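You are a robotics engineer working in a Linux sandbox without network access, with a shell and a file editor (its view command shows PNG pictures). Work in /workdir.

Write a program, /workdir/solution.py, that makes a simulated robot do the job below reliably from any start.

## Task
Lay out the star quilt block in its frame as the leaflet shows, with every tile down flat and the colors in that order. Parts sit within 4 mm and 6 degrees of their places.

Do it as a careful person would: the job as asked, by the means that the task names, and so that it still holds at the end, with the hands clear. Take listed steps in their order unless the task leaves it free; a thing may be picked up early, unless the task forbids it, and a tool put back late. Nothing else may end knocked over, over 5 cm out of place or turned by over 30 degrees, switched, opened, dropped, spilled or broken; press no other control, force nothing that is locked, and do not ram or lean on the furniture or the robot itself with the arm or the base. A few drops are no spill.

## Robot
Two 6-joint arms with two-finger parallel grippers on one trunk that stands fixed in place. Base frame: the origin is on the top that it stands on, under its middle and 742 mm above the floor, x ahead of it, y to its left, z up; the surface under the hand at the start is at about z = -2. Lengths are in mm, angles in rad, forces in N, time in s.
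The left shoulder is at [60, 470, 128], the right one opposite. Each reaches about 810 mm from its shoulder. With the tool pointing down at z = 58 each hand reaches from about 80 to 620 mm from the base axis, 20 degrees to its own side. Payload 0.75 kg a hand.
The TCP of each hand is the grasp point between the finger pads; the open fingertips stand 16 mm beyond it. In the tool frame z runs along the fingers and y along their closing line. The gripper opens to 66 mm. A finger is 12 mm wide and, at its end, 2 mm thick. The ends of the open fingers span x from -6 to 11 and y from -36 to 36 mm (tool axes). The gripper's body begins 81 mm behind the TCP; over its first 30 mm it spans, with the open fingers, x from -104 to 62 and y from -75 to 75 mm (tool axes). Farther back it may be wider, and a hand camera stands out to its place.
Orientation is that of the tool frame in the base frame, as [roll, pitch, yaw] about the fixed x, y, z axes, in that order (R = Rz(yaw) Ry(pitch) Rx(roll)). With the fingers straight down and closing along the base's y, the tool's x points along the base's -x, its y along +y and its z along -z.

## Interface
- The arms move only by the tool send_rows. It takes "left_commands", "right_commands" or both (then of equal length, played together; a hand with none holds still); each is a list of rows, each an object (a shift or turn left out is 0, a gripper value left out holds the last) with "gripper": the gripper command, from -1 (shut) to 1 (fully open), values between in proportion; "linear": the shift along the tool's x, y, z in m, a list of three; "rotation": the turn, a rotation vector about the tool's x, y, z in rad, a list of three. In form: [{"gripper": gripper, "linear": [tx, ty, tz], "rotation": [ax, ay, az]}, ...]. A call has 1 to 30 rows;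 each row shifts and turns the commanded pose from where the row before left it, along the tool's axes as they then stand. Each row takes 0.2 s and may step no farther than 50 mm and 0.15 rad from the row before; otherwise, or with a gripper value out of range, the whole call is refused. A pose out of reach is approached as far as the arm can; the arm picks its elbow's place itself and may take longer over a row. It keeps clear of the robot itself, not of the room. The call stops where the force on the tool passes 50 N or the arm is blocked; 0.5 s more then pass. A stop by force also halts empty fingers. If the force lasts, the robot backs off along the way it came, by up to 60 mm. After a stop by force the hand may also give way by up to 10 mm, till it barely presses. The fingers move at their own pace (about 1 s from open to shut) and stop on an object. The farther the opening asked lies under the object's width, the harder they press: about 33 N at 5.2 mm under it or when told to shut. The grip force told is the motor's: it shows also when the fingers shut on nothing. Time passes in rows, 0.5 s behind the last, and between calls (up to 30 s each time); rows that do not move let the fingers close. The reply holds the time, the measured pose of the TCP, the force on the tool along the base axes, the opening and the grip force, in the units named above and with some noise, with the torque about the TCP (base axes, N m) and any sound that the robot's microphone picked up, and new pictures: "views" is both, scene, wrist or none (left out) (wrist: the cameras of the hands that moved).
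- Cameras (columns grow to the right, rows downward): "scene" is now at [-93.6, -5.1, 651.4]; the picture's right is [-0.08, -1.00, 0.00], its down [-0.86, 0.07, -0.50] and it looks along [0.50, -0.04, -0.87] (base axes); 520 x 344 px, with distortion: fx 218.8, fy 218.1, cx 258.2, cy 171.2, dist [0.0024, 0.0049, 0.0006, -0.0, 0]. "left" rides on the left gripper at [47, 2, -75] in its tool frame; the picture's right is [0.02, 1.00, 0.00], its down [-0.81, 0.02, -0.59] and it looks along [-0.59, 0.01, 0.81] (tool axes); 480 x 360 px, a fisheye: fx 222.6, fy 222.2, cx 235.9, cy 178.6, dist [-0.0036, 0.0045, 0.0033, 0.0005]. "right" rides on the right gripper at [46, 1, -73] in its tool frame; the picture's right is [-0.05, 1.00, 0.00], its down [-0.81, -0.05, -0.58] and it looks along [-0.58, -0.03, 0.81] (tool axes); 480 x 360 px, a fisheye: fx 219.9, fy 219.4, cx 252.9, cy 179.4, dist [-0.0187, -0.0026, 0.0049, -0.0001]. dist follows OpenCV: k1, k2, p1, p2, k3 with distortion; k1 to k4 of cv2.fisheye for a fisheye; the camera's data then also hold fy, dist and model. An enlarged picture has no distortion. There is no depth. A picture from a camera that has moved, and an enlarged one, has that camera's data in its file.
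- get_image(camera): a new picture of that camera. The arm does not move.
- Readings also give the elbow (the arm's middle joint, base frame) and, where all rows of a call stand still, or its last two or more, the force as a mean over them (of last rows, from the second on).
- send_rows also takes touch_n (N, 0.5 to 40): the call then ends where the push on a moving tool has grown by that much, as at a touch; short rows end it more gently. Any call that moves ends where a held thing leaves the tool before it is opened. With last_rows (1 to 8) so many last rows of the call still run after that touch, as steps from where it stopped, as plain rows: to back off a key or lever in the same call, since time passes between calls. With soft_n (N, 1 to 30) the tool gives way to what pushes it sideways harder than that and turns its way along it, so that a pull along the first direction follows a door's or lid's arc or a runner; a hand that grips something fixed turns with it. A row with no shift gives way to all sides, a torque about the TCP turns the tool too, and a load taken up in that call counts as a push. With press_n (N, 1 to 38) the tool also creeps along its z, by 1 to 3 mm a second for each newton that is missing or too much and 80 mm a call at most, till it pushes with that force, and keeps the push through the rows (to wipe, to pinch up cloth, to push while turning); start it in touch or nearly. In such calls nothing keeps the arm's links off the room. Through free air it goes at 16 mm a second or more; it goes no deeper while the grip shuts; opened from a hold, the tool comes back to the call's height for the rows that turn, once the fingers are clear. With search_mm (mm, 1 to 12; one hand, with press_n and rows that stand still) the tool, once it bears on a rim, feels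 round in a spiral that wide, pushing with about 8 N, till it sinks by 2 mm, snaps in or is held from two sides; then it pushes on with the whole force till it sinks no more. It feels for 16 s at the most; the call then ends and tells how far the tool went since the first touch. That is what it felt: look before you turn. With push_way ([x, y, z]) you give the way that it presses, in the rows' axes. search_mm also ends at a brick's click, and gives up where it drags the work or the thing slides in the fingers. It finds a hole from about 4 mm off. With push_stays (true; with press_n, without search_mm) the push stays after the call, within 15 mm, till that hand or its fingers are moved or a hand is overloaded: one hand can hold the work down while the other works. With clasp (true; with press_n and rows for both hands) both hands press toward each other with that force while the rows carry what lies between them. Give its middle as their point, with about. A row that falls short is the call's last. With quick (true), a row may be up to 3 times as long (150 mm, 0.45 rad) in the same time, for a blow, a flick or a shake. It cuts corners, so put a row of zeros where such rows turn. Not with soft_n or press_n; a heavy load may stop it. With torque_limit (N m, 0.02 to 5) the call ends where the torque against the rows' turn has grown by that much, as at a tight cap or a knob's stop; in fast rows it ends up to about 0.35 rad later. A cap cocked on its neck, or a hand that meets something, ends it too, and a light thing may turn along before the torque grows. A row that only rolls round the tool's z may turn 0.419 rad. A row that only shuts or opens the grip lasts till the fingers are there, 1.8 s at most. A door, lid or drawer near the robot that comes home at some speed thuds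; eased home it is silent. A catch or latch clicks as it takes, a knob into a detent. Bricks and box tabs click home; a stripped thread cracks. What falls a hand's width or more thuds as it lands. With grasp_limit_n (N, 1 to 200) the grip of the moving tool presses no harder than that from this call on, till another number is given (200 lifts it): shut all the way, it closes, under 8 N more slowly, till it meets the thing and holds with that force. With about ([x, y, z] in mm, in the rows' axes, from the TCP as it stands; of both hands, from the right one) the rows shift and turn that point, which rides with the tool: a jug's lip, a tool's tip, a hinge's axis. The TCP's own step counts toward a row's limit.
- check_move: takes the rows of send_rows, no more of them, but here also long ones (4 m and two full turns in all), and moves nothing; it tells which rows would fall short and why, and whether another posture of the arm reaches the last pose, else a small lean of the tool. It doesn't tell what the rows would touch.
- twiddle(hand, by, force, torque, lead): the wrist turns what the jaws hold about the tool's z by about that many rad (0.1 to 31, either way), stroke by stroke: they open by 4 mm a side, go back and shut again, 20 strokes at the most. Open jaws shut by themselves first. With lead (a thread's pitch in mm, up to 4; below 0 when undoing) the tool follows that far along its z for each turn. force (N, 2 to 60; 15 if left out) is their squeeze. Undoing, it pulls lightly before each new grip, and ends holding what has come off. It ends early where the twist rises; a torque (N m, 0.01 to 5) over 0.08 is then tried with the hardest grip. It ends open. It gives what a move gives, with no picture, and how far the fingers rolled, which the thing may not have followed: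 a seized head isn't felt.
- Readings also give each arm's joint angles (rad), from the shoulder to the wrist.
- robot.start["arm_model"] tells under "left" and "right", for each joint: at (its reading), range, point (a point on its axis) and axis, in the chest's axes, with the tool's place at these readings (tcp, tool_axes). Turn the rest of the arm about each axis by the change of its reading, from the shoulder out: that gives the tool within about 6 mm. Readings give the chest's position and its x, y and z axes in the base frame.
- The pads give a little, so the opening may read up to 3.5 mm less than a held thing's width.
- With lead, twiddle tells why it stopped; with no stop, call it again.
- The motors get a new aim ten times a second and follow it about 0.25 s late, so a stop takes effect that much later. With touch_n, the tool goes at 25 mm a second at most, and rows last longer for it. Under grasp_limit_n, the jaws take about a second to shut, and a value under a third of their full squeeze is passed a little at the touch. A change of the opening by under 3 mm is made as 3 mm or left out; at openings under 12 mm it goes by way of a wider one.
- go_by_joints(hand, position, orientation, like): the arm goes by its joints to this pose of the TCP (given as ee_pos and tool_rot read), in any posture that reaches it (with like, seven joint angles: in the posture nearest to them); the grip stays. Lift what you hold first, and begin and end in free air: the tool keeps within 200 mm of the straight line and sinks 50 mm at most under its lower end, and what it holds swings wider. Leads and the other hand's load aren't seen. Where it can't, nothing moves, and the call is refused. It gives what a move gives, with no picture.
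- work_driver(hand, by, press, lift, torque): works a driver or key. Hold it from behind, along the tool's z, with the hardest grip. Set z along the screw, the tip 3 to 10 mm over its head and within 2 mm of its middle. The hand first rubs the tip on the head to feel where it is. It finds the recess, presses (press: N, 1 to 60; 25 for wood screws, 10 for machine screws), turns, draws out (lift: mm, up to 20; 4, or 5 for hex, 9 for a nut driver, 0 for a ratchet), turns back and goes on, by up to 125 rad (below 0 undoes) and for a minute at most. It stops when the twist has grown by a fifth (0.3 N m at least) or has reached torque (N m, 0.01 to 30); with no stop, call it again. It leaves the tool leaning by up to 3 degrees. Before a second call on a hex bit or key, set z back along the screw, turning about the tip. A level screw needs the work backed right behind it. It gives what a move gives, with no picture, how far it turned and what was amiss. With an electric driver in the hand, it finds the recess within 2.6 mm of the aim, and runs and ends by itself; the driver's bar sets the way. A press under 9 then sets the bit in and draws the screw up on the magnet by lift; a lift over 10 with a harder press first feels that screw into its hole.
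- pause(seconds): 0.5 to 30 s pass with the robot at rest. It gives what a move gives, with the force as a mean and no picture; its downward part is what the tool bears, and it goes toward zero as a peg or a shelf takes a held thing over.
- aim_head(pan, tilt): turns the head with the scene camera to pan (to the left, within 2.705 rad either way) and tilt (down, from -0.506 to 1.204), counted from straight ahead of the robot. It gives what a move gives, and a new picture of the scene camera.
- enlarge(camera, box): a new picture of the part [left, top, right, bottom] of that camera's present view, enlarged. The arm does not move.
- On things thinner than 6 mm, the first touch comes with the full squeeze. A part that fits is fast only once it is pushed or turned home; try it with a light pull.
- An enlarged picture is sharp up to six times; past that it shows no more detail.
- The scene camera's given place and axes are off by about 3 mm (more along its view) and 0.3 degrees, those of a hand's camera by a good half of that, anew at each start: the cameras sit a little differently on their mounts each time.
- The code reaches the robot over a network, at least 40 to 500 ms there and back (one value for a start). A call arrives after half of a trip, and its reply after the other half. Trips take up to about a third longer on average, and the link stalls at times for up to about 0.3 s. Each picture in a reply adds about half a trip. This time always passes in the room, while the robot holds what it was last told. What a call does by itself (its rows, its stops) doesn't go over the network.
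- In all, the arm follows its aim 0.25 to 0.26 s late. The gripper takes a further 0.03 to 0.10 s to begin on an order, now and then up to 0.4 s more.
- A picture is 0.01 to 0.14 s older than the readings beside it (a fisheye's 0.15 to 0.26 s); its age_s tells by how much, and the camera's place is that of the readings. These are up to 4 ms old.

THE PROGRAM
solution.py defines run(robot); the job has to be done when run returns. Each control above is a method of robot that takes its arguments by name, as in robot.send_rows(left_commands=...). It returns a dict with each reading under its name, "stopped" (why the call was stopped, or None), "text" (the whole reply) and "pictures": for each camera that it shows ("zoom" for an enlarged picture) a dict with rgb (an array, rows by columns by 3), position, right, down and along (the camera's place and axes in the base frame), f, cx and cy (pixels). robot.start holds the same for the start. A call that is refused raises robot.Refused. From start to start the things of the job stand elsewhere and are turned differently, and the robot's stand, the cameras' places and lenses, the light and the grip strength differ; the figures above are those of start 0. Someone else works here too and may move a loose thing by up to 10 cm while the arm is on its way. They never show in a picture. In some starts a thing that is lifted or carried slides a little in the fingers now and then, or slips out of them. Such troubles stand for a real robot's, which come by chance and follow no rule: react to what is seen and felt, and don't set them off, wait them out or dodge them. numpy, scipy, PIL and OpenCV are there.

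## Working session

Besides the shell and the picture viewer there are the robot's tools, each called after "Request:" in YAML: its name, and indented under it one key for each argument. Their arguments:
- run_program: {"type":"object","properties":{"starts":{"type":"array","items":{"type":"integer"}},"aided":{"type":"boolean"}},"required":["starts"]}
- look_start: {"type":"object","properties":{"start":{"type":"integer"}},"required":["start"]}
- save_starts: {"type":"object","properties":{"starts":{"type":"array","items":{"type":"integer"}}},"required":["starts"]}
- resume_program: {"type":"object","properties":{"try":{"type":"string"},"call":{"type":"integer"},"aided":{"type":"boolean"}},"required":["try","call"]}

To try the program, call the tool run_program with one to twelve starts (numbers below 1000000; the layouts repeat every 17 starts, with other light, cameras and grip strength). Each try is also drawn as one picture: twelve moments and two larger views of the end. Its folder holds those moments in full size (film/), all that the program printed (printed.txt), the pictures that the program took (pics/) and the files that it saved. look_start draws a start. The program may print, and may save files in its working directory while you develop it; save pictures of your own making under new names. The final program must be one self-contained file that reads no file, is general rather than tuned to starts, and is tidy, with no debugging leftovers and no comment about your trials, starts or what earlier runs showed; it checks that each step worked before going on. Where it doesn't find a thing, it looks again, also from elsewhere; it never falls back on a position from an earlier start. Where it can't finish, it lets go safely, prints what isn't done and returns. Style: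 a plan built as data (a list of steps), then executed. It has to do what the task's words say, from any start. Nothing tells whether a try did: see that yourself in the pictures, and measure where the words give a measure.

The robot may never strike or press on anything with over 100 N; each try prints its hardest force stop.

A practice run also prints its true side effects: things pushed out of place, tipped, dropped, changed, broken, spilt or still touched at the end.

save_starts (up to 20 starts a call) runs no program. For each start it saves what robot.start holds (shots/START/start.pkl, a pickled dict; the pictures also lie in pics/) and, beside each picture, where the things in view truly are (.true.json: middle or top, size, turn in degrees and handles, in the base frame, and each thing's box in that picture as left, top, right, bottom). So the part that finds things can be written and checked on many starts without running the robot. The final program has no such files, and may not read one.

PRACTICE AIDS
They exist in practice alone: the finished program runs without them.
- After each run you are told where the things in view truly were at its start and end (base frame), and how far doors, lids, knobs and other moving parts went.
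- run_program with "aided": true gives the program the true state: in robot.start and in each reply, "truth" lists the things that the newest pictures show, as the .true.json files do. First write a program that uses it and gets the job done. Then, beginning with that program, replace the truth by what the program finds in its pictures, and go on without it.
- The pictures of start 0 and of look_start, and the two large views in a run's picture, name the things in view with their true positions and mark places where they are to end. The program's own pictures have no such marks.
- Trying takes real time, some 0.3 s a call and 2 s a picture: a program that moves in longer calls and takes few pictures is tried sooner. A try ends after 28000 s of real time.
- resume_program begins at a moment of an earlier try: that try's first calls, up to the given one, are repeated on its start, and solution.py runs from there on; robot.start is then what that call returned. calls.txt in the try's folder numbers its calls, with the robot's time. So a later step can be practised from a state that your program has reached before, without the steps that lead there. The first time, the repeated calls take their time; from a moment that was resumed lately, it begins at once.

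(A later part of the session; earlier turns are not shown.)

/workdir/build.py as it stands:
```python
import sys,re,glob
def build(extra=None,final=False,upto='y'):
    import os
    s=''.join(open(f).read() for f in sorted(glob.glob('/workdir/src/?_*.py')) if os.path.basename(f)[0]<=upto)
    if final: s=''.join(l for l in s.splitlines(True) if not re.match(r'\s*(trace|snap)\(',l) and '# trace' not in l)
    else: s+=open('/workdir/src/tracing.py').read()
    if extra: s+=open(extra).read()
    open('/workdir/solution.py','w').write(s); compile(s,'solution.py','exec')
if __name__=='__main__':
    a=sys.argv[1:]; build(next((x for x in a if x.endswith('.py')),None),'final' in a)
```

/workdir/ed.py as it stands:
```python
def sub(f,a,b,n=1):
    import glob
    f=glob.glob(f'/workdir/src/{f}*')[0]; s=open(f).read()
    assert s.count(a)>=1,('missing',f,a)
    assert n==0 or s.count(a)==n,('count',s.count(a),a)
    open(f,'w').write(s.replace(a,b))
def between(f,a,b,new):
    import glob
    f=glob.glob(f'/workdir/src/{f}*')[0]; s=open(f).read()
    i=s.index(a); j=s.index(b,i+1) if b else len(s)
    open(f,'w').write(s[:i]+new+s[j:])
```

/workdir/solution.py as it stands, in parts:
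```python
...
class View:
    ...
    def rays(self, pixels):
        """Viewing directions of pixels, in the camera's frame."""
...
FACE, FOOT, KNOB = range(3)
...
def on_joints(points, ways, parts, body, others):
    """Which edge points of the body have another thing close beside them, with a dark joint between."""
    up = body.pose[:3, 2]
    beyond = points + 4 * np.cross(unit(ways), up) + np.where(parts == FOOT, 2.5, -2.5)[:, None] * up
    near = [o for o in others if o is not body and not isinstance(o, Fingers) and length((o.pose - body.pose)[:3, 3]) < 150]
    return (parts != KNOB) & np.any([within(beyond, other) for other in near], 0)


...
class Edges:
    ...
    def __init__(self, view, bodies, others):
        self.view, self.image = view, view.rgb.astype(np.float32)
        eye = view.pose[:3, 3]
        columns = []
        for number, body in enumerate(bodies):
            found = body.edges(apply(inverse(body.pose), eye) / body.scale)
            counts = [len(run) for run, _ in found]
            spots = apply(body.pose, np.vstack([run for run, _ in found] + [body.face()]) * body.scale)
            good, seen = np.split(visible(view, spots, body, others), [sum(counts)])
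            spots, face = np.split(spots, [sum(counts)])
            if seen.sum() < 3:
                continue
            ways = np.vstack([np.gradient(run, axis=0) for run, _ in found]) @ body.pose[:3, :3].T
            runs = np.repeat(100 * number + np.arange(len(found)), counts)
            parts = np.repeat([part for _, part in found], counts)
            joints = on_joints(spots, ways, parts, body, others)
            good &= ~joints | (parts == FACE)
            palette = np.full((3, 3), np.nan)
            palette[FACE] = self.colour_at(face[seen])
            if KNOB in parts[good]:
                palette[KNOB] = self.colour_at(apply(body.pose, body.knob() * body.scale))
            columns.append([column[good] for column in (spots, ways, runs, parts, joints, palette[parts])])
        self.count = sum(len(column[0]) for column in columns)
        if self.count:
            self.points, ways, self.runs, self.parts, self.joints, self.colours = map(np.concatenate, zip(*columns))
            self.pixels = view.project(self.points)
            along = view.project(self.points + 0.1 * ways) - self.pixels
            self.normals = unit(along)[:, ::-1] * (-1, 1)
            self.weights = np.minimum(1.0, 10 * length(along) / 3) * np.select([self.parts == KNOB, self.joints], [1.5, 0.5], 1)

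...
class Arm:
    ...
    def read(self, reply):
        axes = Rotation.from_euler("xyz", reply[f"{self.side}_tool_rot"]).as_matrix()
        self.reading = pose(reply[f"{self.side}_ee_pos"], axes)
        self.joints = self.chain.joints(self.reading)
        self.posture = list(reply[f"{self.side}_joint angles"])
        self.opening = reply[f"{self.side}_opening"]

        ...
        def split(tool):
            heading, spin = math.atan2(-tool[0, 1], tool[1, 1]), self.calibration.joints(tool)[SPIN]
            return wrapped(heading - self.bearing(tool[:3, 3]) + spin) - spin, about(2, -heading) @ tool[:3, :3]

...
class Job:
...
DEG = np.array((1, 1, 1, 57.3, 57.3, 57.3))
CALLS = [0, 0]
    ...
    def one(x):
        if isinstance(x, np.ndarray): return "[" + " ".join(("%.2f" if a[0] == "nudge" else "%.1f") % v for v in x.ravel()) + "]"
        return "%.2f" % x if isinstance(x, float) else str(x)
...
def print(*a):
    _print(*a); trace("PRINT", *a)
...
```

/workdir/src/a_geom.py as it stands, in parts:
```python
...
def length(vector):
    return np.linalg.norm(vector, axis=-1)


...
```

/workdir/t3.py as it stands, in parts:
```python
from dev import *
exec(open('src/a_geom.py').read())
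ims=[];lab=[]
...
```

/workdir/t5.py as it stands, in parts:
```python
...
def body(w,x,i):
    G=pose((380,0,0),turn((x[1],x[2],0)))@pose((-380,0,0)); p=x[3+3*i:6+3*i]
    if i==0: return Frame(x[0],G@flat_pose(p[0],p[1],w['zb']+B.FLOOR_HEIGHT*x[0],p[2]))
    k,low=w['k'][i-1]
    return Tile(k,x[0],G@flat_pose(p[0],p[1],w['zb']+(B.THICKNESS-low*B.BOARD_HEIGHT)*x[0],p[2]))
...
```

Request:
run_program:
  starts: [218,212,231]
  aided: true

```text
start 218: the program ran to its end; ended at 442 s after 261 calls; force stops 0; side effects: none; picture: runs/030_start218/film.png
truly, at the start (base frame, mm): diamond tile middle [390.0, 342.0, 17.0], turned 143.0 degrees; diamond tile middle [155.0, 204.0, 7.0], turned 169.0 degrees; diamond tile middle [499.0, -103.0, 17.0], turned -169.0 degrees; diamond tile middle [139.0, -97.0, 7.0], turned -152.0 degrees; diamond tile middle [295.0, 284.0, 17.0], turned -75.0 degrees; diamond tile middle [470.0, 314.0, 17.0], turned 100.0 degrees; diamond tile middle [522.0, 89.0, 17.0], turned -65.0 degrees; diamond tile middle [369.0, -135.0, 17.0], turned 177.0 degrees; triangle tile middle [257.0, 523.0, 14.0], turned 84.0 degrees; triangle tile middle [437.0, 446.0, 17.0], turned 64.0 degrees; triangle tile middle [470.0, -255.0, 17.0], turned -3.0 degrees; triangle tile middle [601.0, -159.0, 7.0], turned -84.0 degrees; square tile middle [209.0, 395.0, 17.0], turned -114.0 degrees; square tile middle [456.0, 521.0, 17.0], turned 1.0 degrees; square tile middle [311.0, -251.0, 17.0], turned 12.0 degrees; square tile middle [596.0, -314.0, 15.0], turned -179.0 degrees
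truly, at the end (base frame, mm): diamond tile middle [390.0, 342.0, 17.0], turned 143.0 degrees; diamond tile middle [155.0, 204.0, 7.0], turned 169.0 degrees; diamond tile middle [314.0, 64.0, 27.0], turned -151.0 degrees; diamond tile middle [139.0, -97.0, 7.0], turned -152.0 degrees; diamond tile middle [295.0, 284.0, 17.0], turned -75.0 degrees; diamond tile middle [470.0, 314.0, 17.0], turned 100.0 degrees; diamond tile middle [416.0, 119.0, 27.0], turned 29.0 degrees; diamond tile middle [369.0, -135.0, 17.0], turned 177.0 degrees; triangle tile middle [257.0, 523.0, 14.0], turned 84.0 degrees; triangle tile middle [437.0, 446.0, 17.0], turned 64.0 degrees; triangle tile middle [470.0, -255.0, 17.0], turned -3.0 degrees; triangle tile middle [601.0, -159.0, 7.0], turned -84.0 degrees; square tile middle [209.0, 395.0, 17.0], turned -114.0 degrees; square tile middle [456.0, 521.0, 17.0], turned 1.0 degrees; square tile middle [311.0, -251.0, 17.0], turned 12.0 degrees; square tile middle [596.0, -314.0, 15.0], turned -179.0 degrees
hidden teal [529.5  88.4  12.4]
The block is laid.
real 458 s, cpu 46 s, {'===': 2, 'RETRY': 0, 'nudge': 19, 'STOP': 0}

start 212: the program ran to its end; ended at 1228 s after 593 calls; force stops 0; side effects: none; picture: runs/030_start212/film.png
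truly, at the start (base frame, mm): diamond tile middle [407.0, -156.0, 17.0], turned -83.0 degrees; diamond tile middle [302.0, 344.0, 17.0], turned -48.0 degrees; diamond tile middle [482.0, -182.0, 17.0], turned 116.0 degrees; diamond tile middle [110.0, -140.0, 8.0], turned 140.0 degrees; diamond tile middle [550.0, 94.0, 17.0], turned 88.0 degrees; diamond tile middle [389.0, 257.0, 17.0], turned 102.0 degrees; diamond tile middle [331.0, -165.0, 17.0], turned 117.0 degrees; diamond tile middle [476.0, 256.0, 17.0], turned 96.0 degrees; triangle tile middle [412.0, 426.0, 17.0], turned 48.0 degrees; triangle tile middle [502.0, 472.0, 11.0], turned 68.0 degrees; triangle tile middle [325.0, -290.0, 17.0], turned -80.0 degrees; triangle tile middle [385.0, -295.0, 17.0], turned 80.0 degrees; square tile middle [339.0, 458.0, 17.0], turned -161.0 degrees; square tile middle [630.0, 469.0, 8.0], turned -100.0 degrees; square tile middle [180.0, -366.0, 8.0], turned 143.0 degrees; square tile middle [467.0, -351.0, 17.0], turned 177.0 degrees
truly, at the end (base frame, mm): diamond tile middle [407.0, -156.0, 17.0], turned -83.0 degrees; diamond tile middle [302.0, 344.0, 17.0], turned -48.0 degrees; diamond tile middle [482.0, -182.0, 17.0], turned 116.0 degrees; diamond tile middle [110.0, -140.0, 8.0], turned 140.0 degrees; diamond tile middle [550.0, 94.0, 17.0], turned 88.0 degrees; diamond tile middle [389.0, 257.0, 17.0], turned 102.0 degrees; diamond tile middle [331.0, -165.0, 17.0], turned 117.0 degrees; diamond tile middle [476.0, 256.0, 17.0], turned 96.0 degrees; triangle tile middle [299.0, 68.0, 28.0], turned -98.0 degrees; triangle tile middle [398.0, 143.0, 28.0], turned 172.0 degrees; triangle tile middle [473.0, 44.0, 28.0], turned 82.0 degrees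; triangle tile middle [373.0, -31.0, 28.0], turned -8.0 degrees; square tile middle [339.0, 458.0, 17.0], turned -161.0 degrees; square tile middle [630.0, 469.0, 8.0], turned -100.0 degrees; square tile middle [180.0, -366.0, 8.0], turned 143.0 degrees; square tile middle [467.0, -351.0, 17.0], turned 177.0 degrees
hidden triangle [ 321.0 -293.4   12.7]
Looking again, as the triangle tile is not where it was seen.
Looking again, as the triangle tile is not where it was seen.
Looking again, as the triangle tile is not where it was seen.
The block is laid.
real 1609 s, cpu 610 s, {'===': 7, 'RETRY': 0, 'nudge': 43, 'STOP': 0}

start 231: the program ran to its end; ended at 674 s after 398 calls; force stops 0; side effects: none; picture: runs/030_start231/film.png
truly, at the start (base frame, mm): diamond tile middle [343.0, -267.0, 12.0], turned -68.0 degrees; diamond tile middle [140.0, 137.0, 2.0], turned -140.0 degrees; diamond tile middle [380.0, 267.0, 12.0], turned 117.0 degrees; diamond tile middle [444.0, -118.0, 12.0], turned 90.0 degrees; diamond tile middle [309.0, 252.0, 12.0], turned 105.0 degrees; diamond tile middle [468.0, 278.0, 12.0], turned -119.0 degrees; diamond tile middle [389.0, -153.0, 12.0], turned 84.0 degrees; diamond tile middle [518.0, -115.0, 12.0], turned -24.0 degrees; triangle tile middle [298.0, 389.0, 12.0], turned -60.0 degrees; triangle tile middle [355.0, 421.0, 12.0], turned -62.0 degrees; triangle tile middle [402.0, -251.0, 12.0], turned 112.0 degrees; triangle tile middle [473.0, -359.0, 2.0], turned -12.0 degrees; square tile middle [107.0, 269.0, 2.0], turned 170.0 degrees; square tile middle [429.0, 475.0, 12.0], turned -21.0 degrees; square tile middle [340.0, -387.0, 2.0], turned 78.0 degrees; square tile middle [620.0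, -324.0, 2.0], turned -151.0 degrees
truly, at the end (base frame, mm): diamond tile middle [343.0, -267.0, 12.0], turned -68.0 degrees; diamond tile middle [140.0, 137.0, 2.0], turned -140.0 degrees; diamond tile middle [380.0, 267.0, 12.0], turned 117.0 degrees; diamond tile middle [444.0, -118.0, 12.0], turned 90.0 degrees; diamond tile middle [309.0, 252.0, 12.0], turned 105.0 degrees; diamond tile middle [468.0, 278.0, 12.0], turned -119.0 degrees; diamond tile middle [389.0, -153.0, 12.0], turned 84.0 degrees; diamond tile middle [518.0, -115.0, 12.0], turned -24.0 degrees; triangle tile middle [349.0, 145.0, 22.0], turned -171.0 degrees; triangle tile middle [439.0, 80.0, 22.0], turned 99.0 degrees; triangle tile middle [375.0, -10.0, 22.0], turned 10.0 degrees; triangle tile middle [285.0, 54.0, 22.0], turned -81.0 degrees; square tile middle [107.0, 269.0, 2.0], turned 170.0 degrees; square tile middle [429.0, 475.0, 12.0], turned -21.0 degrees; square tile middle [340.0, -387.0, 2.0], turned 78.0 degrees; square tile middle [620.0, -324.0, 2.0], turned -151.0 degrees
hidden triangle [352.6 415.1  11.8]
The block is laid.
real 836 s, cpu 206 s, {'===': 4, 'RETRY': 0, 'nudge': 38, 'STOP': 0}
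```

```bash
cd /workdir && export OMP_NUM_THREADS=1 && python3 - <<'E'
from ed import *
s=open('src/a_geom.py').read()
if not s.startswith('"""'):
    open('src/a_geom.py','w').write('''"""Lay out the star quilt block in its frame.

The head camera finds the frame and the tiles and reads the colours off the leaflet, from which the
plan is built. Each arm learns its true place from its own camera. Then the tiles are taken by their
knobs in the leaflet's order, lowered into their gaps and checked in a new picture, one by one.
Lengths are in mm and angles in rad, unless degrees are named.
"""

'''+s)
    sub('c_','''    near = [o for o in others if o is not body and not isinstance(o, Fingers) and length((o.pose - body.pose)[:3, 3]) < 150]''','''    near = [o for o in others
            if o is not body and not isinstance(o, Fingers) and length((o.pose - body.pose)[:3, 3]) < 150]''')
    sub('c_','''            self.weights = np.minimum(1.0, 10 * length(along) / 3) * np.select([self.parts == KNOB, self.joints], [1.5, 0.5], 1)''','''            trust = np.select([self.parts == KNOB, self.joints], [1.5, 0.5], 1)
            self.weights = np.minimum(1.0, 10 * length(along) / 3) * trust''')
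E
python3 build.py final && cat > lint.py <<'E'
import ast,re,builtins,collections
s=open('solution.py').read(); T=ast.parse(s)
print('lines',s.count('\n'),'long',[i+1 for i,l in enumerate(s.split('\n')) if len(l)>120],'trailing',[i+1 for i,l in enumerate(s.split('\n')) if l!=l.rstrip()])
print('words',re.findall(r'(?i)\b(?:trace|debug|truth|Recorder|CALLS|DEG|pickle|open\()\w*',s))
loads=collections.Counter([n.id for n in ast.walk(T) if isinstance(n,ast.Name) and isinstance(n.ctx,ast.Load)]+[n.attr for n in ast.walk(T) if isinstance(n,ast.Attribute) and isinstance(n.ctx,ast.Load)])
defs={n.name for n in ast.walk(T) if isinstance(n,(ast.FunctionDef,ast.ClassDef))}|{n.id for n in ast.walk(T) if isinstance(n,ast.Name) and isinstance(n.ctx,ast.Store)}|{(a.asname or a.name) for n in ast.walk(T) if isinstance(n,(ast.Import,ast.ImportFrom)) for a in n.names}|{n.arg for n in ast.walk(T) if isinstance(n,ast.arg)}|{n.name for n in ast.walk(T) if isinstance(n,ast.ExceptHandler)}
attrs={n.attr for n in ast.walk(T) if isinstance(n,ast.Attribute) and isinstance(n.ctx,ast.Store)}
print('unused',[d for d in defs|attrs if d and not loads[d] and not d.startswith('_')])
print('undefined',{n.id for n in ast.walk(T) if isinstance(n,ast.Name) and n.id not in defs and not hasattr(builtins,n.id)})
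for f in ast.walk(T):
    if isinstance(f,ast.FunctionDef):
        L={n.id for n in ast.walk(f) if isinstance(n,ast.Name) and isinstance(n.ctx,ast.Load)}
        u=({n.id for n in ast.walk(f) if isinstance(n,ast.Name) and isinstance(n.ctx,ast.Store)}|{a.arg for a in f.args.args})-L-{'_','self','_eye'}
        if u: print('local',f.name,u)
E
python3 lint.py; grep -n '#' solution.py | grep -v -- '-----'
```

```text
lines 1886 long [] trailing []
words ['degrees', 'degrees', 'calls']
unused ['on_level']
undefined set()
145:# Proportions of the kit in mm, for squares of side 60; its size is measured.
332:# Brightness, red against green and yellow against blue, from logarithms of RGB.
463:        # At a joint, the body's own edge is the one where the picture darkens outward.
554:# The scene is mapped as if the board were at this height; each arm learns how its readings differ.
596:# Each diamond's hue as a direction in the red-green, yellow-blue plane, and its least saturation.
1162:    # How far from its goal each joint tends to come to rest after a small move.
1164:    # How far the aim has to lead each joint to move it backward and forward, with the arm stretched.
1305:# The tool's lean about its closing line, with what it costs in the camera's view of the tile.
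1726:# Tiles are laid this much farther out than drawn, which shares the frame's play among all the gaps.
1730:# The head's pan and tilt, and how far ahead the hands rest; the first is the usual one.
```

```bash
cd /workdir && export OMP_NUM_THREADS=1 && grep -n 'rays\|on_level' solution.py; python3 - <<'E'
from ed import *
between('a_','    def on_level','    def shows','')
import glob
if sum(open(f).read().count('.rays(') for f in glob.glob('src/?_*.py'))==0: between('a_','    def rays','    def project','')
E
python3 build.py final && python3 lint.py && cp solution.py tmp/sol_final1.py; tail -12 solution.py
```

```text
121:    def rays(self, pixels):
134:    def on_level(self, pixels, z):
135:        """Where the pixels' rays meet the level plane at height z."""
136:        rays = self.rays(pixels) @ self.pose[:3, :3].T
137:        return self.pose[:3, 3] + rays * ((z - self.pose[2, 3]) / rays[..., 2:])
lines 1871 long [] trailing []
words ['degrees', 'degrees', 'calls']
unused []
undefined set()
        elif not self.open_steps():
            print("The block is laid.")


def run(robot):
    job = Job(robot)
    try:
        job.prepare()
        job.execute()
    except (Trouble, robot.Refused) as trouble:
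        print(f"Stopping, as {trouble}.")
    job.finish()
```

Request:
run_program:
  starts: [340,341,342,343,344,345,346,347,348,349,350,351]

```text
start 340: the program ran to its end; ended at 1004 s after 670 calls; force stops 0; side effects: none; picture: runs/031_start340/film.png
truly, at the start (base frame, mm): diamond tile middle [378.0, -192.0, 19.0], turned -8.0 degrees; diamond tile middle [181.0, 148.0, 19.0], turned -175.0 degrees; diamond tile middle [380.0, 175.0, 19.0], turned 104.0 degrees; diamond tile middle [87.0, -215.0, 10.0], turned -50.0 degrees; diamond tile middle [447.0, -250.0, 19.0], turned -116.0 degrees; diamond tile middle [431.0, 171.0, 19.0], turned -119.0 degrees; diamond tile middle [305.0, 181.0, 19.0], turned -84.0 degrees; diamond tile middle [286.0, -247.0, 19.0], turned 171.0 degrees; triangle tile middle [311.0, 300.0, 19.0], turned -79.0 degrees; triangle tile middle [272.0, 431.0, 10.0], turned 5.0 degrees; triangle tile middle [297.0, -333.0, 19.0], turned 109.0 degrees; triangle tile middle [361.0, -341.0, 19.0], turned -77.0 degrees; square tile middle [105.0, 254.0, 10.0], turned 171.0 degrees; square tile middle [432.0, 307.0, 19.0], turned 47.0 degrees; square tile middle [206.0, -468.0, 10.0], turned -14.0 degrees; square tile middle [507.0, -401.0, 16.0], turned -53.0 degrees
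truly, at the end (base frame, mm): diamond tile middle [290.0, 30.0, 28.0], turned 113.0 degrees; diamond tile middle [262.0, 2.0, 28.0], turned -22.0 degrees; diamond tile middle [262.0, -39.0, 28.0], turned 23.0 degrees; diamond tile middle [291.0, -68.0, 28.0], turned 68.0 degrees; diamond tile middle [331.0, -69.0, 28.0], turned 113.0 degrees; diamond tile middle [360.0, -39.0, 28.0], turned 158.0 degrees; diamond tile middle [360.0, 2.0, 28.0], turned -157.0 degrees; diamond tile middle [331.0, 29.0, 28.0], turned 68.0 degrees; triangle tile middle [389.0, -19.0, 28.0], turned 90.0 degrees; triangle tile middle [310.0, 58.0, 28.0], turned -180.0 degrees; triangle tile middle [311.0, -97.0, 28.0], turned 0.0 degrees; triangle tile middle [234.0, -19.0, 28.0], turned -90.0 degrees; square tile middle [380.0, 50.0, 28.0], turned 90.0 degrees; square tile middle [242.0, 49.0, 28.0], turned 0.0 degrees; square tile middle [380.0, -88.0, 28.0], turned -90.0 degrees; square tile middle [243.0, -88.0, 28.0], turned -180.0 degrees
The block is laid.

start 341: the program ran to its end; ended at 1272 s after 859 calls; force stops 0; side effects: none; picture: runs/031_start341/film.png
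truly, at the start (base frame, mm): diamond tile middle [324.0, 211.0, 17.0], turned 90.0 degrees; diamond tile middle [191.0, 10.0, 12.0], turned 96.0 degrees; diamond tile middle [416.0, -196.0, 17.0], turned -46.0 degrees; diamond tile middle [108.0, -166.0, 7.0], turned 77.0 degrees; diamond tile middle [281.0, 429.0, 7.0], turned 165.0 degrees; diamond tile middle [485.0, -202.0, 17.0], turned 113.0 degrees; diamond tile middle [316.0, -208.0, 17.0], turned -164.0 degrees; diamond tile middle [466.0, 218.0, 17.0], turned -65.0 degrees; triangle tile middle [318.0, 327.0, 17.0], turned -30.0 degrees; triangle tile middle [387.0, 387.0, 17.0], turned -90.0 degrees; triangle tile middle [319.0, -353.0, 17.0], turned 150.0 degrees; triangle tile middle [327.0, -468.0, 7.0], turned -157.0 degrees; square tile middle [53.0, 269.0, 7.0], turned -35.0 degrees; square tile middle [478.0, 417.0, 12.0], turned 88.0 degrees; square tile middle [260.0, -358.0, 17.0], turned -165.0 degrees; square tile middle [502.0, -368.0, 17.0], turned -148.0 degrees
truly, at the end (base frame, mm): diamond tile middle [323.0, 37.0, 27.0], turned 114.0 degrees; diamond tile middle [293.0, 6.0, 27.0], turned 159.0 degrees; diamond tile middle [398.0, 9.0, 27.0], turned -156.0 degrees; diamond tile middle [325.0, -69.0, 27.0], turned -112.0 degrees; diamond tile middle [370.0, -68.0, 27.0], turned -66.0 degrees; diamond tile middle [400.0, -37.0, 27.0], turned -21.0 degrees; diamond tile middle [293.0, -40.0, 27.0], turned 24.0 degrees; diamond tile middle [366.0, 39.0, 27.0], turned -111.0 degrees; triangle tile middle [344.0, 69.0, 27.0], turned -178.0 degrees; triangle tile middle [262.0, -18.0, 27.0], turned -88.0 degrees; triangle tile middle [430.0, -14.0, 27.0], turned 91.0 degrees;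 triangle tile middle [348.0, -99.0, 27.0], turned 1.0 degrees; square tile middle [269.0, 58.0, 27.0], turned 91.0 degrees; square tile middle [419.0, 62.0, 27.0], turned 1.0 degrees; square tile middle [423.0, -88.0, 27.0], turned 2.0 degrees; square tile middle [273.0, -92.0, 27.0], turned -89.0 degrees
Looking again, as the pink tile did not go into its gap.
Looking again, as the pink tile did not go into its gap.
The block is laid.

start 342: the program ran to its end; ended at 1287 s after 692 calls; force stops 0; side effects: none; picture: runs/031_start342/film.png
truly, at the start (base frame, mm): diamond tile middle [537.0, -279.0, 15.0], turned -81.0 degrees; diamond tile middle [133.0, 181.0, 5.0], turned 69.0 degrees; diamond tile middle [455.0, -274.0, 15.0], turned -86.0 degrees; diamond tile middle [253.0, -273.0, 11.0], turned -101.0 degrees; diamond tile middle [342.0, 153.0, 15.0], turned 28.0 degrees; diamond tile middle [494.0, 179.0, 15.0], turned -105.0 degrees; diamond tile middle [332.0, -320.0, 15.0], turned 97.0 degrees; diamond tile middle [430.0, 140.0, 15.0], turned -71.0 degrees; triangle tile middle [357.0, 290.0, 15.0], turned -180.0 degrees; triangle tile middle [309.0, 386.0, 5.0], turned 10.0 degrees; triangle tile middle [403.0, -430.0, 15.0], turned -38.0 degrees; triangle tile middle [544.0, -503.0, 8.0], turned 145.0 degrees; square tile middle [145.0, 296.0, 5.0], turned -100.0 degrees; square tile middle [445.0, 244.0, 15.0], turned -25.0 degrees; square tile middle [319.0, -507.0, 11.0], turned 88.0 degrees; square tile middle [534.0, -408.0, 15.0], turned 72.0 degrees
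truly, at the end (base frame, mm): diamond tile middle [412.0, -115.0, 25.0], turned -63.0 degrees; diamond tile middle [441.0, -83.0, 25.0], turned -19.0 degrees; diamond tile middle [437.0, -41.0, 25.0], turned 27.0 degrees; diamond tile middle [370.0, -117.0, 25.0], turned 71.0 degrees; diamond tile middle [362.0, -17.0, 25.0], turned -65.0 degrees; diamond tile middle [335.0, -49.0, 25.0], turned 161.0 degrees; diamond tile middle [338.0, -91.0, 25.0], turned 26.0 degrees; diamond tile middle [405.0, -13.0, 25.0], turned -110.0 degrees; triangle tile middle [307.0, -71.0, 25.0], turned -86.0 degrees; triangle tile middle [380.0, 15.0, 25.0], turned -176.0 degrees; triangle tile middle [468.0, -59.0, 25.0], turned 94.0 degrees; triangle tile middle [394.0, -146.0, 25.0], turned 4.0 degrees; square tile middle [311.0, 1.0, 25.0], turned 4.0 degrees; square tile middle [454.0, 11.0, 25.0], turned 4.0 degrees; square tile middle [321.0, -142.0, 25.0], turned 4.0 degrees; square tile middle [464.0, -132.0, 25.0], turned 94.0 degrees
Looking again, as the pink tile is not where it was seen.
The block is laid.

start 343: the program ran to its end; ended at 1203 s after 671 calls; force stops 0; side effects: none; picture: runs/031_start343/film.png
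truly, at the start (base frame, mm): diamond tile middle [569.0, -175.0, 19.0], turned -90.0 degrees; diamond tile middle [337.0, 322.0, 19.0], turned 89.0 degrees; diamond tile middle [463.0, -190.0, 19.0], turned 177.0 degrees; diamond tile middle [239.0, -187.0, 14.0], turned 89.0 degrees; diamond tile middle [276.0, 243.0, 19.0], turned 126.0 degrees; diamond tile middle [514.0, 264.0, 19.0], turned 150.0 degrees; diamond tile middle [366.0, -160.0, 19.0], turned -80.0 degrees; diamond tile middle [424.0, 245.0, 19.0], turned -98.0 degrees; triangle tile middle [360.0, 480.0, 12.0], turned 15.0 degrees; triangle tile middle [481.0, 491.0, 9.0], turned -7.0 degrees; triangle tile middle [358.0, -279.0, 19.0], turned 127.0 degrees; triangle tile middle [445.0, -329.0, 19.0], turned -122.0 degrees; square tile middle [230.0, 404.0, 16.0], turned 121.0 degrees; square tile middle [441.0, 368.0, 19.0], turned 15.0 degrees; square tile middle [288.0, -387.0, 19.0], turned -143.0 degrees; square tile middle [589.0, -400.0, 15.0], turned -168.0 degrees
truly, at the end (base frame, mm): diamond tile middle [418.0, -20.0, 29.0], turned -66.0 degrees; diamond tile middle [449.0, 12.0, 29.0], turned 159.0 degrees; diamond tile middle [341.0, 10.0, 29.0], turned -156.0 degrees; diamond tile middle [373.0, -21.0, 29.0], turned -112.0 degrees; diamond tile middle [371.0, 88.0, 29.0], turned -66.0 degrees; diamond tile middle [340.0, 55.0, 29.0], turned -21.0 degrees; diamond tile middle [447.0, 57.0, 29.0], turned -156.0 degrees; diamond tile middle [415.0, 89.0, 29.0], turned -111.0 degrees; triangle tile middle [392.0, 119.0, 29.0], turned -179.0 degrees; triangle tile middle [478.0, 36.0, 29.0], turned 91.0 degrees; triangle tile middle [309.0, 33.0, 29.0], turned -89.0 degrees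; triangle tile middle [396.0, -51.0, 29.0], turned 1.0 degrees; square tile middle [317.0, 108.0, 29.0], turned -179.0 degrees; square tile middle [467.0, 111.0, 29.0], turned -89.0 degrees; square tile middle [471.0, -40.0, 29.0], turned 1.0 degrees; square tile middle [320.0, -43.0, 29.0], turned 1.0 degrees
The block is laid.

start 344: the program ran to its end; ended at 1038 s after 659 calls; force stops 0; side effects: none; picture: runs/031_start344/film.png
truly, at the start (base frame, mm): diamond tile middle [514.0, -134.0, 14.0], turned -88.0 degrees; diamond tile middle [457.0, 164.0, 14.0], turned 41.0 degrees; diamond tile middle [263.0, 264.0, 14.0], turned 142.0 degrees; diamond tile middle [201.0, -206.0, 11.0], turned 50.0 degrees; diamond tile middle [304.0, -229.0, 14.0], turned 90.0 degrees; diamond tile middle [454.0, -240.0, 14.0], turned 109.0 degrees; diamond tile middle [376.0, 178.0, 14.0], turned -119.0 degrees; diamond tile middle [516.0, 158.0, 14.0], turned 82.0 degrees; triangle tile middle [391.0, 261.0, 14.0], turned 160.0 degrees; triangle tile middle [456.0, 382.0, 11.0], turned -90.0 degrees; triangle tile middle [323.0, -368.0, 14.0], turned -21.0 degrees; triangle tile middle [290.0, -476.0, 5.0], turned 142.0 degrees; square tile middle [270.0, 424.0, 5.0], turned -53.0 degrees; square tile middle [549.0, 368.0, 12.0], turned 41.0 degrees; square tile middle [231.0, -361.0, 14.0], turned -90.0 degrees; square tile middle [408.0, -361.0, 14.0], turned -79.0 degrees
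truly, at the end (base frame, mm): diamond tile middle [350.0, 30.0, 25.0], turned -72.0 degrees; diamond tile middle [316.0, 1.0, 25.0], turned 153.0 degrees; diamond tile middle [312.0, -44.0, 25.0], turned -162.0 degrees; diamond tile middle [340.0, -78.0, 25.0], turned -118.0 degrees; diamond tile middle [385.0, -83.0, 25.0], turned -73.0 degrees; diamond tile middle [420.0, -54.0, 25.0], turned 152.0 degrees; diamond tile middle [424.0, -10.0, 25.0], turned 17.0 degrees; diamond tile middle [394.0, 25.0, 25.0], turned 62.0 degrees; triangle tile middle [283.0, -19.0, 25.0], turned -95.0 degrees; triangle tile middle [375.0, 58.0, 25.0], turned 175.0 degrees; triangle tile middle [361.0, -112.0, 25.0], turned -5.0 degrees; triangle tile middle [453.0, -35.0, 25.0], turned 85.0 degrees; square tile middle [298.0, 56.0, 25.0], turned -5.0 degrees; square tile middle [450.0, 42.0, 25.0], turned -95.0 degrees; square tile middle [436.0, -109.0, 25.0], turned 85.0 degrees; square tile middle [285.0, -96.0, 25.0], turned -95.0 degrees
The block is laid.

start 345: the program ran to its end; ended at 1061 s after 674 calls; force stops 0; side effects: none; picture: runs/031_start345/film.png
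truly, at the start (base frame, mm): diamond tile middle [391.0, -312.0, 13.0], turned -135.0 degrees; diamond tile middle [212.0, 329.0, 4.0], turned -101.0 degrees; diamond tile middle [523.0, -112.0, 13.0], turned 85.0 degrees; diamond tile middle [104.0, -203.0, 4.0], turned 166.0 degrees; diamond tile middle [501.0, 42.0, 13.0], turned 103.0 degrees; diamond tile middle [425.0, 72.0, 13.0], turned 92.0 degrees; diamond tile middle [305.0, -355.0, 13.0], turned -110.0 degrees; diamond tile middle [313.0, 99.0, 13.0], turned -115.0 degrees; triangle tile middle [392.0, 273.0, 13.0], turned 94.0 degrees; triangle tile middle [472.0, 306.0, 6.0], turned 79.0 degrees; triangle tile middle [291.0, -498.0, 13.0], turned 71.0 degrees; triangle tile middle [369.0, -479.0, 13.0], turned 86.0 degrees; square tile middle [288.0, 221.0, 13.0], turned 111.0 degrees; square tile middle [521.0, 200.0, 13.0], turned 77.0 degrees; square tile middle [156.0, -105.0, 4.0], turned 161.0 degrees; square tile middle [467.0, -517.0, 13.0], turned 72.0 degrees
truly, at the end (base frame, mm): diamond tile middle [375.0, -178.0, 24.0], turned -75.0 degrees; diamond tile middle [310.0, -92.0, 24.0], turned 150.0 degrees; diamond tile middle [303.0, -137.0, 24.0], turned 15.0 degrees; diamond tile middle [330.0, -172.0, 24.0], turned -120.0 degrees; diamond tile middle [346.0, -67.0, 24.0], turned 104.0 degrees; diamond tile middle [410.0, -151.0, 24.0], turned -30.0 degrees; diamond tile middle [416.0, -108.0, 24.0], turned 15.0 degrees; diamond tile middle [389.0, -72.0, 24.0], turned -120.0 degrees; triangle tile middle [372.0, -39.0, 24.0], turned 172.0 degrees; triangle tile middle [277.0, -110.0, 24.0], turned -98.0 degrees; triangle tile middle [347.0, -206.0, 24.0], turned -8.0 degrees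; triangle tile middle [443.0, -133.0, 24.0], turned 82.0 degrees; square tile middle [296.0, -38.0, 24.0], turned -8.0 degrees; square tile middle [444.0, -58.0, 24.0], turned 82.0 degrees; square tile middle [424.0, -206.0, 24.0], turned -98.0 degrees; square tile middle [276.0, -186.0, 24.0], turned -98.0 degrees
The block is laid.

start 346: the program ran to its end; ended at 1145 s after 643 calls; force stops 0; side effects: none; picture: runs/031_start346/film.png
truly, at the start (base frame, mm): diamond tile middle [526.0, -237.0, 18.0], turned 114.0 degrees; diamond tile middle [147.0, -12.0, 8.0], turned 129.0 degrees; diamond tile middle [430.0, 144.0, 18.0], turned 106.0 degrees; diamond tile middle [121.0, -277.0, 8.0], turned 31.0 degrees; diamond tile middle [402.0, -271.0, 18.0], turned 153.0 degrees; diamond tile middle [347.0, 145.0, 18.0], turned 44.0 degrees; diamond tile middle [256.0, 182.0, 18.0], turned 31.0 degrees; diamond tile middle [470.0, -252.0, 18.0], turned -55.0 degrees; triangle tile middle [244.0, 302.0, 18.0], turned -29.0 degrees; triangle tile middle [367.0, 270.0, 18.0], turned -13.0 degrees; triangle tile middle [423.0, -447.0, 18.0], turned 159.0 degrees; triangle tile middle [500.0, -386.0, 18.0], turned 94.0 degrees; square tile middle [119.0, 337.0, 8.0], turned 114.0 degrees; square tile middle [427.0, 375.0, 15.0], turned 47.0 degrees; square tile middle [363.0, -499.0, 14.0], turned 78.0 degrees; square tile middle [576.0, -408.0, 18.0], turned 48.0 degrees
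truly, at the end (base frame, mm): diamond tile middle [393.0, -110.0, 27.0], turned 125.0 degrees; diamond tile middle [415.0, -76.0, 27.0], turned -10.0 degrees; diamond tile middle [406.0, -37.0, 27.0], turned 35.0 degrees; diamond tile middle [354.0, -118.0, 27.0], turned -100.0 degrees; diamond tile middle [334.0, -25.0, 27.0], turned 125.0 degrees; diamond tile middle [312.0, -57.0, 27.0], turned -10.0 degrees; diamond tile middle [321.0, -97.0, 27.0], turned -145.0 degrees; diamond tile middle [372.0, -16.0, 27.0], turned 80.0 degrees; triangle tile middle [347.0, 8.0, 27.0], turned -168.0 degrees; triangle tile middle [289.0, -84.0, 27.0], turned -78.0 degrees; triangle tile middle [379.0, -141.0, 27.0], turned 12.0 degrees; triangle tile middle [438.0, -51.0, 27.0], turned 102.0 degrees; square tile middle [282.0, -15.0, 27.0], turned 12.0 degrees; square tile middle [415.0, 14.0, 27.0], turned -168.0 degrees; square tile middle [444.0, -119.0, 27.0], turned -78.0 degrees; square tile middle [312.0, -147.0, 27.0], turned 102.0 degrees
The block is laid.

start 347: the program ran to its end; ended at 1461 s after 766 calls; force stops 0; side effects: none; picture: runs/031_start347/film.png
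truly, at the start (base frame, mm): diamond tile middle [394.0, -167.0, 18.0], turned -58.0 degrees; diamond tile middle [191.0, 261.0, 15.0], turned -12.0 degrees; diamond tile middle [486.0, 236.0, 18.0], turned 99.0 degrees; diamond tile middle [193.0, -168.0, 15.0], turned -125.0 degrees; diamond tile middle [305.0, 268.0, 18.0], turned 85.0 degrees; diamond tile middle [312.0, -149.0, 18.0], turned 147.0 degrees; diamond tile middle [458.0, -121.0, 18.0], turned 57.0 degrees; diamond tile middle [403.0, 303.0, 18.0], turned -53.0 degrees; triangle tile middle [312.0, 519.0, 8.0], turned 46.0 degrees; triangle tile middle [465.0, 396.0, 18.0], turned 28.0 degrees; triangle tile middle [508.0, -374.0, 8.0], turned 10.0 degrees; triangle tile middle [377.0, -378.0, 8.0], turned -1.0 degrees; square tile middle [201.0, 415.0, 15.0], turned -5.0 degrees; square tile middle [533.0, 506.0, 8.0], turned 106.0 degrees; square tile middle [198.0, -353.0, 15.0], turned 121.0 degrees; square tile middle [380.0, -306.0, 18.0], turned 169.0 degrees
truly, at the end (base frame, mm): diamond tile middle [365.0, 17.0, 27.0], turned -68.0 degrees; diamond tile middle [394.0, 46.0, 27.0], turned 156.0 degrees; diamond tile middle [395.0, 86.0, 27.0], turned 22.0 degrees; diamond tile middle [324.0, 18.0, 27.0], turned 66.0 degrees; diamond tile middle [326.0, 115.0, 27.0], turned 111.0 degrees; diamond tile middle [298.0, 87.0, 27.0], turned -23.0 degrees; diamond tile middle [296.0, 47.0, 27.0], turned -158.0 degrees; diamond tile middle [366.0, 114.0, 27.0], turned -114.0 degrees; triangle tile middle [422.0, 65.0, 27.0], turned 89.0 degrees; triangle tile middle [346.0, 142.0, 27.0], turned 179.0 degrees; triangle tile middle [344.0, -10.0, 27.0], turned -1.0 degrees; triangle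 tile middle [269.0, 67.0, 27.0], turned -91.0 degrees; square tile middle [279.0, 135.0, 27.0], turned -1.0 degrees; square tile middle [415.0, 133.0, 27.0], turned 89.0 degrees; square tile middle [412.0, -3.0, 27.0], turned -1.0 degrees; square tile middle [276.0, -1.0, 27.0], turned 89.0 degrees
Looking again, as the square tile is not where it was seen.
The block is laid.

start 348: the program ran to its end; ended at 1154 s after 650 calls; force stops 0; side effects: none; picture: runs/031_start348/film.png
truly, at the start (base frame, mm): diamond tile middle [407.0, -156.0, 17.0], turned -83.0 degrees; diamond tile middle [302.0, 344.0, 17.0], turned -48.0 degrees; diamond tile middle [482.0, -182.0, 17.0], turned 116.0 degrees; diamond tile middle [110.0, -140.0, 8.0], turned 140.0 degrees; diamond tile middle [550.0, 94.0, 17.0], turned 88.0 degrees; diamond tile middle [389.0, 257.0, 17.0], turned 102.0 degrees; diamond tile middle [331.0, -165.0, 17.0], turned 117.0 degrees; diamond tile middle [476.0, 256.0, 17.0], turned 96.0 degrees; triangle tile middle [412.0, 426.0, 17.0], turned 48.0 degrees; triangle tile middle [501.0, 473.0, 11.0], turned 70.0 degrees; triangle tile middle [325.0, -290.0, 17.0], turned -80.0 degrees; triangle tile middle [385.0, -295.0, 17.0], turned 80.0 degrees; square tile middle [339.0, 458.0, 17.0], turned -161.0 degrees; square tile middle [630.0, 469.0, 8.0], turned -100.0 degrees; square tile middle [180.0, -366.0, 8.0], turned 143.0 degrees; square tile middle [467.0, -351.0, 17.0], turned 177.0 degrees
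truly, at the end (base frame, mm): diamond tile middle [401.0, -3.0, 28.0], turned -75.0 degrees; diamond tile middle [438.0, 26.0, 28.0], turned 149.0 degrees; diamond tile middle [445.0, 71.0, 28.0], turned -166.0 degrees; diamond tile middle [354.0, 4.0, 28.0], turned 59.0 degrees; diamond tile middle [371.0, 115.0, 28.0], turned 105.0 degrees; diamond tile middle [333.0, 88.0, 28.0], turned 149.0 degrees; diamond tile middle [327.0, 42.0, 28.0], turned 14.0 degrees; diamond tile middle [416.0, 108.0, 28.0], turned 59.0 degrees; triangle tile middle [473.0, 44.0, 28.0], turned 82.0 degrees; triangle tile middle [397.0, 143.0, 28.0], turned 172.0 degrees; triangle tile middle [374.0, -31.0, 28.0], turned -8.0 degrees; triangle tile middle [299.0, 69.0, 28.0], turned -98.0 degrees; square tile middle [475.0, 123.0, 28.0], turned -8.0 degrees; square tile middle [319.0, 145.0, 28.0], turned -98.0 degrees; square tile middle [452.0, -33.0, 28.0], turned -98.0 degrees; square tile middle [297.0, -11.0, 28.0], turned 82.0 degrees
The block is laid.

start 349: the program ran to its end; ended at 1124 s after 712 calls; force stops 0; side effects: none; picture: runs/031_start349/film.png
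truly, at the start (base frame, mm): diamond tile middle [373.0, -238.0, 20.0], turned 58.0 degrees; diamond tile middle [298.0, -259.0, 20.0], turned -47.0 degrees; diamond tile middle [195.0, 341.0, 20.0], turned -69.0 degrees; diamond tile middle [127.0, -141.0, 11.0], turned 81.0 degrees; diamond tile middle [438.0, 182.0, 20.0], turned -38.0 degrees; diamond tile middle [460.0, -246.0, 20.0], turned -46.0 degrees; diamond tile middle [303.0, 205.0, 20.0], turned 125.0 degrees; diamond tile middle [362.0, 186.0, 20.0], turned -99.0 degrees; triangle tile middle [342.0, 328.0, 20.0], turned -31.0 degrees; triangle tile middle [392.0, 425.0, 11.0], turned 36.0 degrees; triangle tile middle [522.0, -445.0, 17.0], turned 47.0 degrees; triangle tile middle [296.0, -482.0, 11.0], turned -157.0 degrees; square tile middle [156.0, 236.0, 15.0], turned -178.0 degrees; square tile middle [516.0, 404.0, 15.0], turned -46.0 degrees; square tile middle [207.0, -469.0, 16.0], turned -173.0 degrees; square tile middle [404.0, -373.0, 20.0], turned -53.0 degrees
truly, at the end (base frame, mm): diamond tile middle [349.0, -77.0, 30.0], turned 114.0 degrees; diamond tile middle [277.0, -9.0, 30.0], turned 159.0 degrees; diamond tile middle [279.0, -49.0, 30.0], turned 24.0 degrees; diamond tile middle [308.0, -78.0, 30.0], turned -111.0 degrees; diamond tile middle [306.0, 20.0, 30.0], turned -66.0 degrees; diamond tile middle [376.0, -48.0, 30.0], turned -21.0 degrees; diamond tile middle [374.0, -6.0, 30.0], turned -155.0 degrees; diamond tile middle [346.0, 22.0, 30.0], turned 69.0 degrees; triangle tile middle [325.0, 48.0, 30.0], turned -178.0 degrees; triangle tile middle [250.0, -30.0, 30.0], turned -89.0 degrees; triangle tile middle [404.0, -26.0, 30.0], turned 91.0 degrees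; triangle tile middle [330.0, -105.0, 30.0], turned 2.0 degrees; square tile middle [257.0, 38.0, 30.0], turned -89.0 degrees; square tile middle [393.0, 42.0, 30.0], turned -178.0 degrees; square tile middle [260.0, -98.0, 30.0], turned -178.0 degrees; square tile middle [397.0, -95.0, 30.0], turned 92.0 degrees
Looking again, as the square tile is not where it was seen.
The block is laid.

start 350: the program ran to its end; ended at 1142 s after 657 calls; force stops 0; side effects: none; picture: runs/031_start350/film.png
truly, at the start (base frame, mm): diamond tile middle [343.0, -268.0, 12.0], turned -68.0 degrees; diamond tile middle [140.0, 137.0, 2.0], turned -140.0 degrees; diamond tile middle [380.0, 267.0, 12.0], turned 117.0 degrees; diamond tile middle [444.0, -119.0, 12.0], turned 90.0 degrees; diamond tile middle [309.0, 252.0, 12.0], turned 105.0 degrees; diamond tile middle [468.0, 278.0, 12.0], turned -119.0 degrees; diamond tile middle [389.0, -153.0, 12.0], turned 84.0 degrees; diamond tile middle [518.0, -115.0, 12.0], turned -24.0 degrees; triangle tile middle [298.0, 389.0, 12.0], turned -60.0 degrees; triangle tile middle [355.0, 421.0, 12.0], turned -62.0 degrees; triangle tile middle [402.0, -251.0, 12.0], turned 112.0 degrees; triangle tile middle [473.0, -360.0, 2.0], turned -12.0 degrees; square tile middle [107.0, 269.0, 2.0], turned 170.0 degrees; square tile middle [429.0, 475.0, 12.0], turned -21.0 degrees; square tile middle [340.0, -387.0, 2.0], turned 78.0 degrees; square tile middle [620.0, -324.0, 2.0], turned -151.0 degrees
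truly, at the end (base frame, mm): diamond tile middle [393.0, 22.0, 22.0], turned 122.0 degrees; diamond tile middle [311.0, 80.0, 22.0], turned -13.0 degrees; diamond tile middle [408.0, 96.0, 22.0], turned 32.0 degrees; diamond tile middle [375.0, 119.0, 22.0], turned 77.0 degrees; diamond tile middle [334.0, 113.0, 22.0], turned -58.0 degrees; diamond tile middle [415.0, 55.0, 22.0], turned 167.0 degrees; diamond tile middle [318.0, 39.0, 22.0], turned -148.0 degrees; diamond tile middle [351.0, 14.0, 22.0], turned 77.0 degrees; triangle tile middle [349.0, 144.0, 22.0], turned -171.0 degrees; triangle tile middle [440.0, 81.0, 22.0], turned 99.0 degrees; triangle tile middle [376.0, -10.0, 22.0], turned 9.0 degrees; triangle tile middle [286.0, 55.0, 22.0], turned -81.0 degrees; square tile middle [283.0, 125.0, 22.0], turned 99.0 degrees; square tile middle [421.0, 147.0, 22.0], turned -171.0 degrees; square tile middle [305.0, -13.0, 22.0], turned -81.0 degrees; square tile middle [443.0, 9.0, 22.0], turned -171.0 degrees
The block is laid.

start 351: the program ran to its end; ended at 1219 s after 676 calls; force stops 0; side effects: none; picture: runs/031_start351/film.png
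truly, at the start (base frame, mm): diamond tile middle [303.0, -239.0, 20.0], turned 101.0 degrees; diamond tile middle [122.0, 127.0, 10.0], turned 147.0 degrees; diamond tile middle [478.0, 193.0, 20.0], turned -117.0 degrees; diamond tile middle [90.0, -172.0, 10.0], turned 82.0 degrees; diamond tile middle [317.0, 182.0, 20.0], turned -63.0 degrees; diamond tile middle [472.0, -257.0, 20.0], turned -141.0 degrees; diamond tile middle [418.0, 166.0, 20.0], turned 92.0 degrees; diamond tile middle [396.0, -244.0, 20.0], turned -141.0 degrees; triangle tile middle [291.0, 286.0, 20.0], turned 17.0 degrees; triangle tile middle [417.0, 408.0, 13.0], turned 24.0 degrees; triangle tile middle [325.0, -416.0, 20.0], turned 150.0 degrees; triangle tile middle [405.0, -479.0, 15.0], turned 84.0 degrees; square tile middle [220.0, 322.0, 19.0], turned -97.0 degrees; square tile middle [556.0, 357.0, 16.0], turned -179.0 degrees; square tile middle [276.0, -448.0, 20.0], turned -79.0 degrees; square tile middle [490.0, -443.0, 20.0], turned -111.0 degrees
truly, at the end (base frame, mm): diamond tile middle [373.0, -94.0, 30.0], turned -68.0 degrees; diamond tile middle [299.0, -15.0, 30.0], turned 156.0 degrees; diamond tile middle [298.0, -60.0, 30.0], turned -158.0 degrees; diamond tile middle [376.0, 15.0, 30.0], turned -114.0 degrees; diamond tile middle [330.0, 15.0, 30.0], turned 111.0 degrees; diamond tile middle [404.0, -63.0, 30.0], turned -24.0 degrees; diamond tile middle [407.0, -17.0, 30.0], turned -159.0 degrees; diamond tile middle [330.0, -94.0, 30.0], turned -113.0 degrees; triangle tile middle [354.0, 46.0, 30.0], turned 179.0 degrees; triangle tile middle [268.0, -37.0, 30.0], turned -91.0 degrees; triangle tile middle [437.0, -41.0, 30.0], turned 89.0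 degrees; triangle tile middle [351.0, -124.0, 30.0], turned -1.0 degrees; square tile middle [429.0, 35.0, 30.0], turned 89.0 degrees; square tile middle [278.0, 38.0, 30.0], turned -1.0 degrees; square tile middle [275.0, -114.0, 30.0], turned -91.0 degrees; square tile middle [427.0, -116.0, 30.0], turned 89.0 degrees
The block is laid.
```

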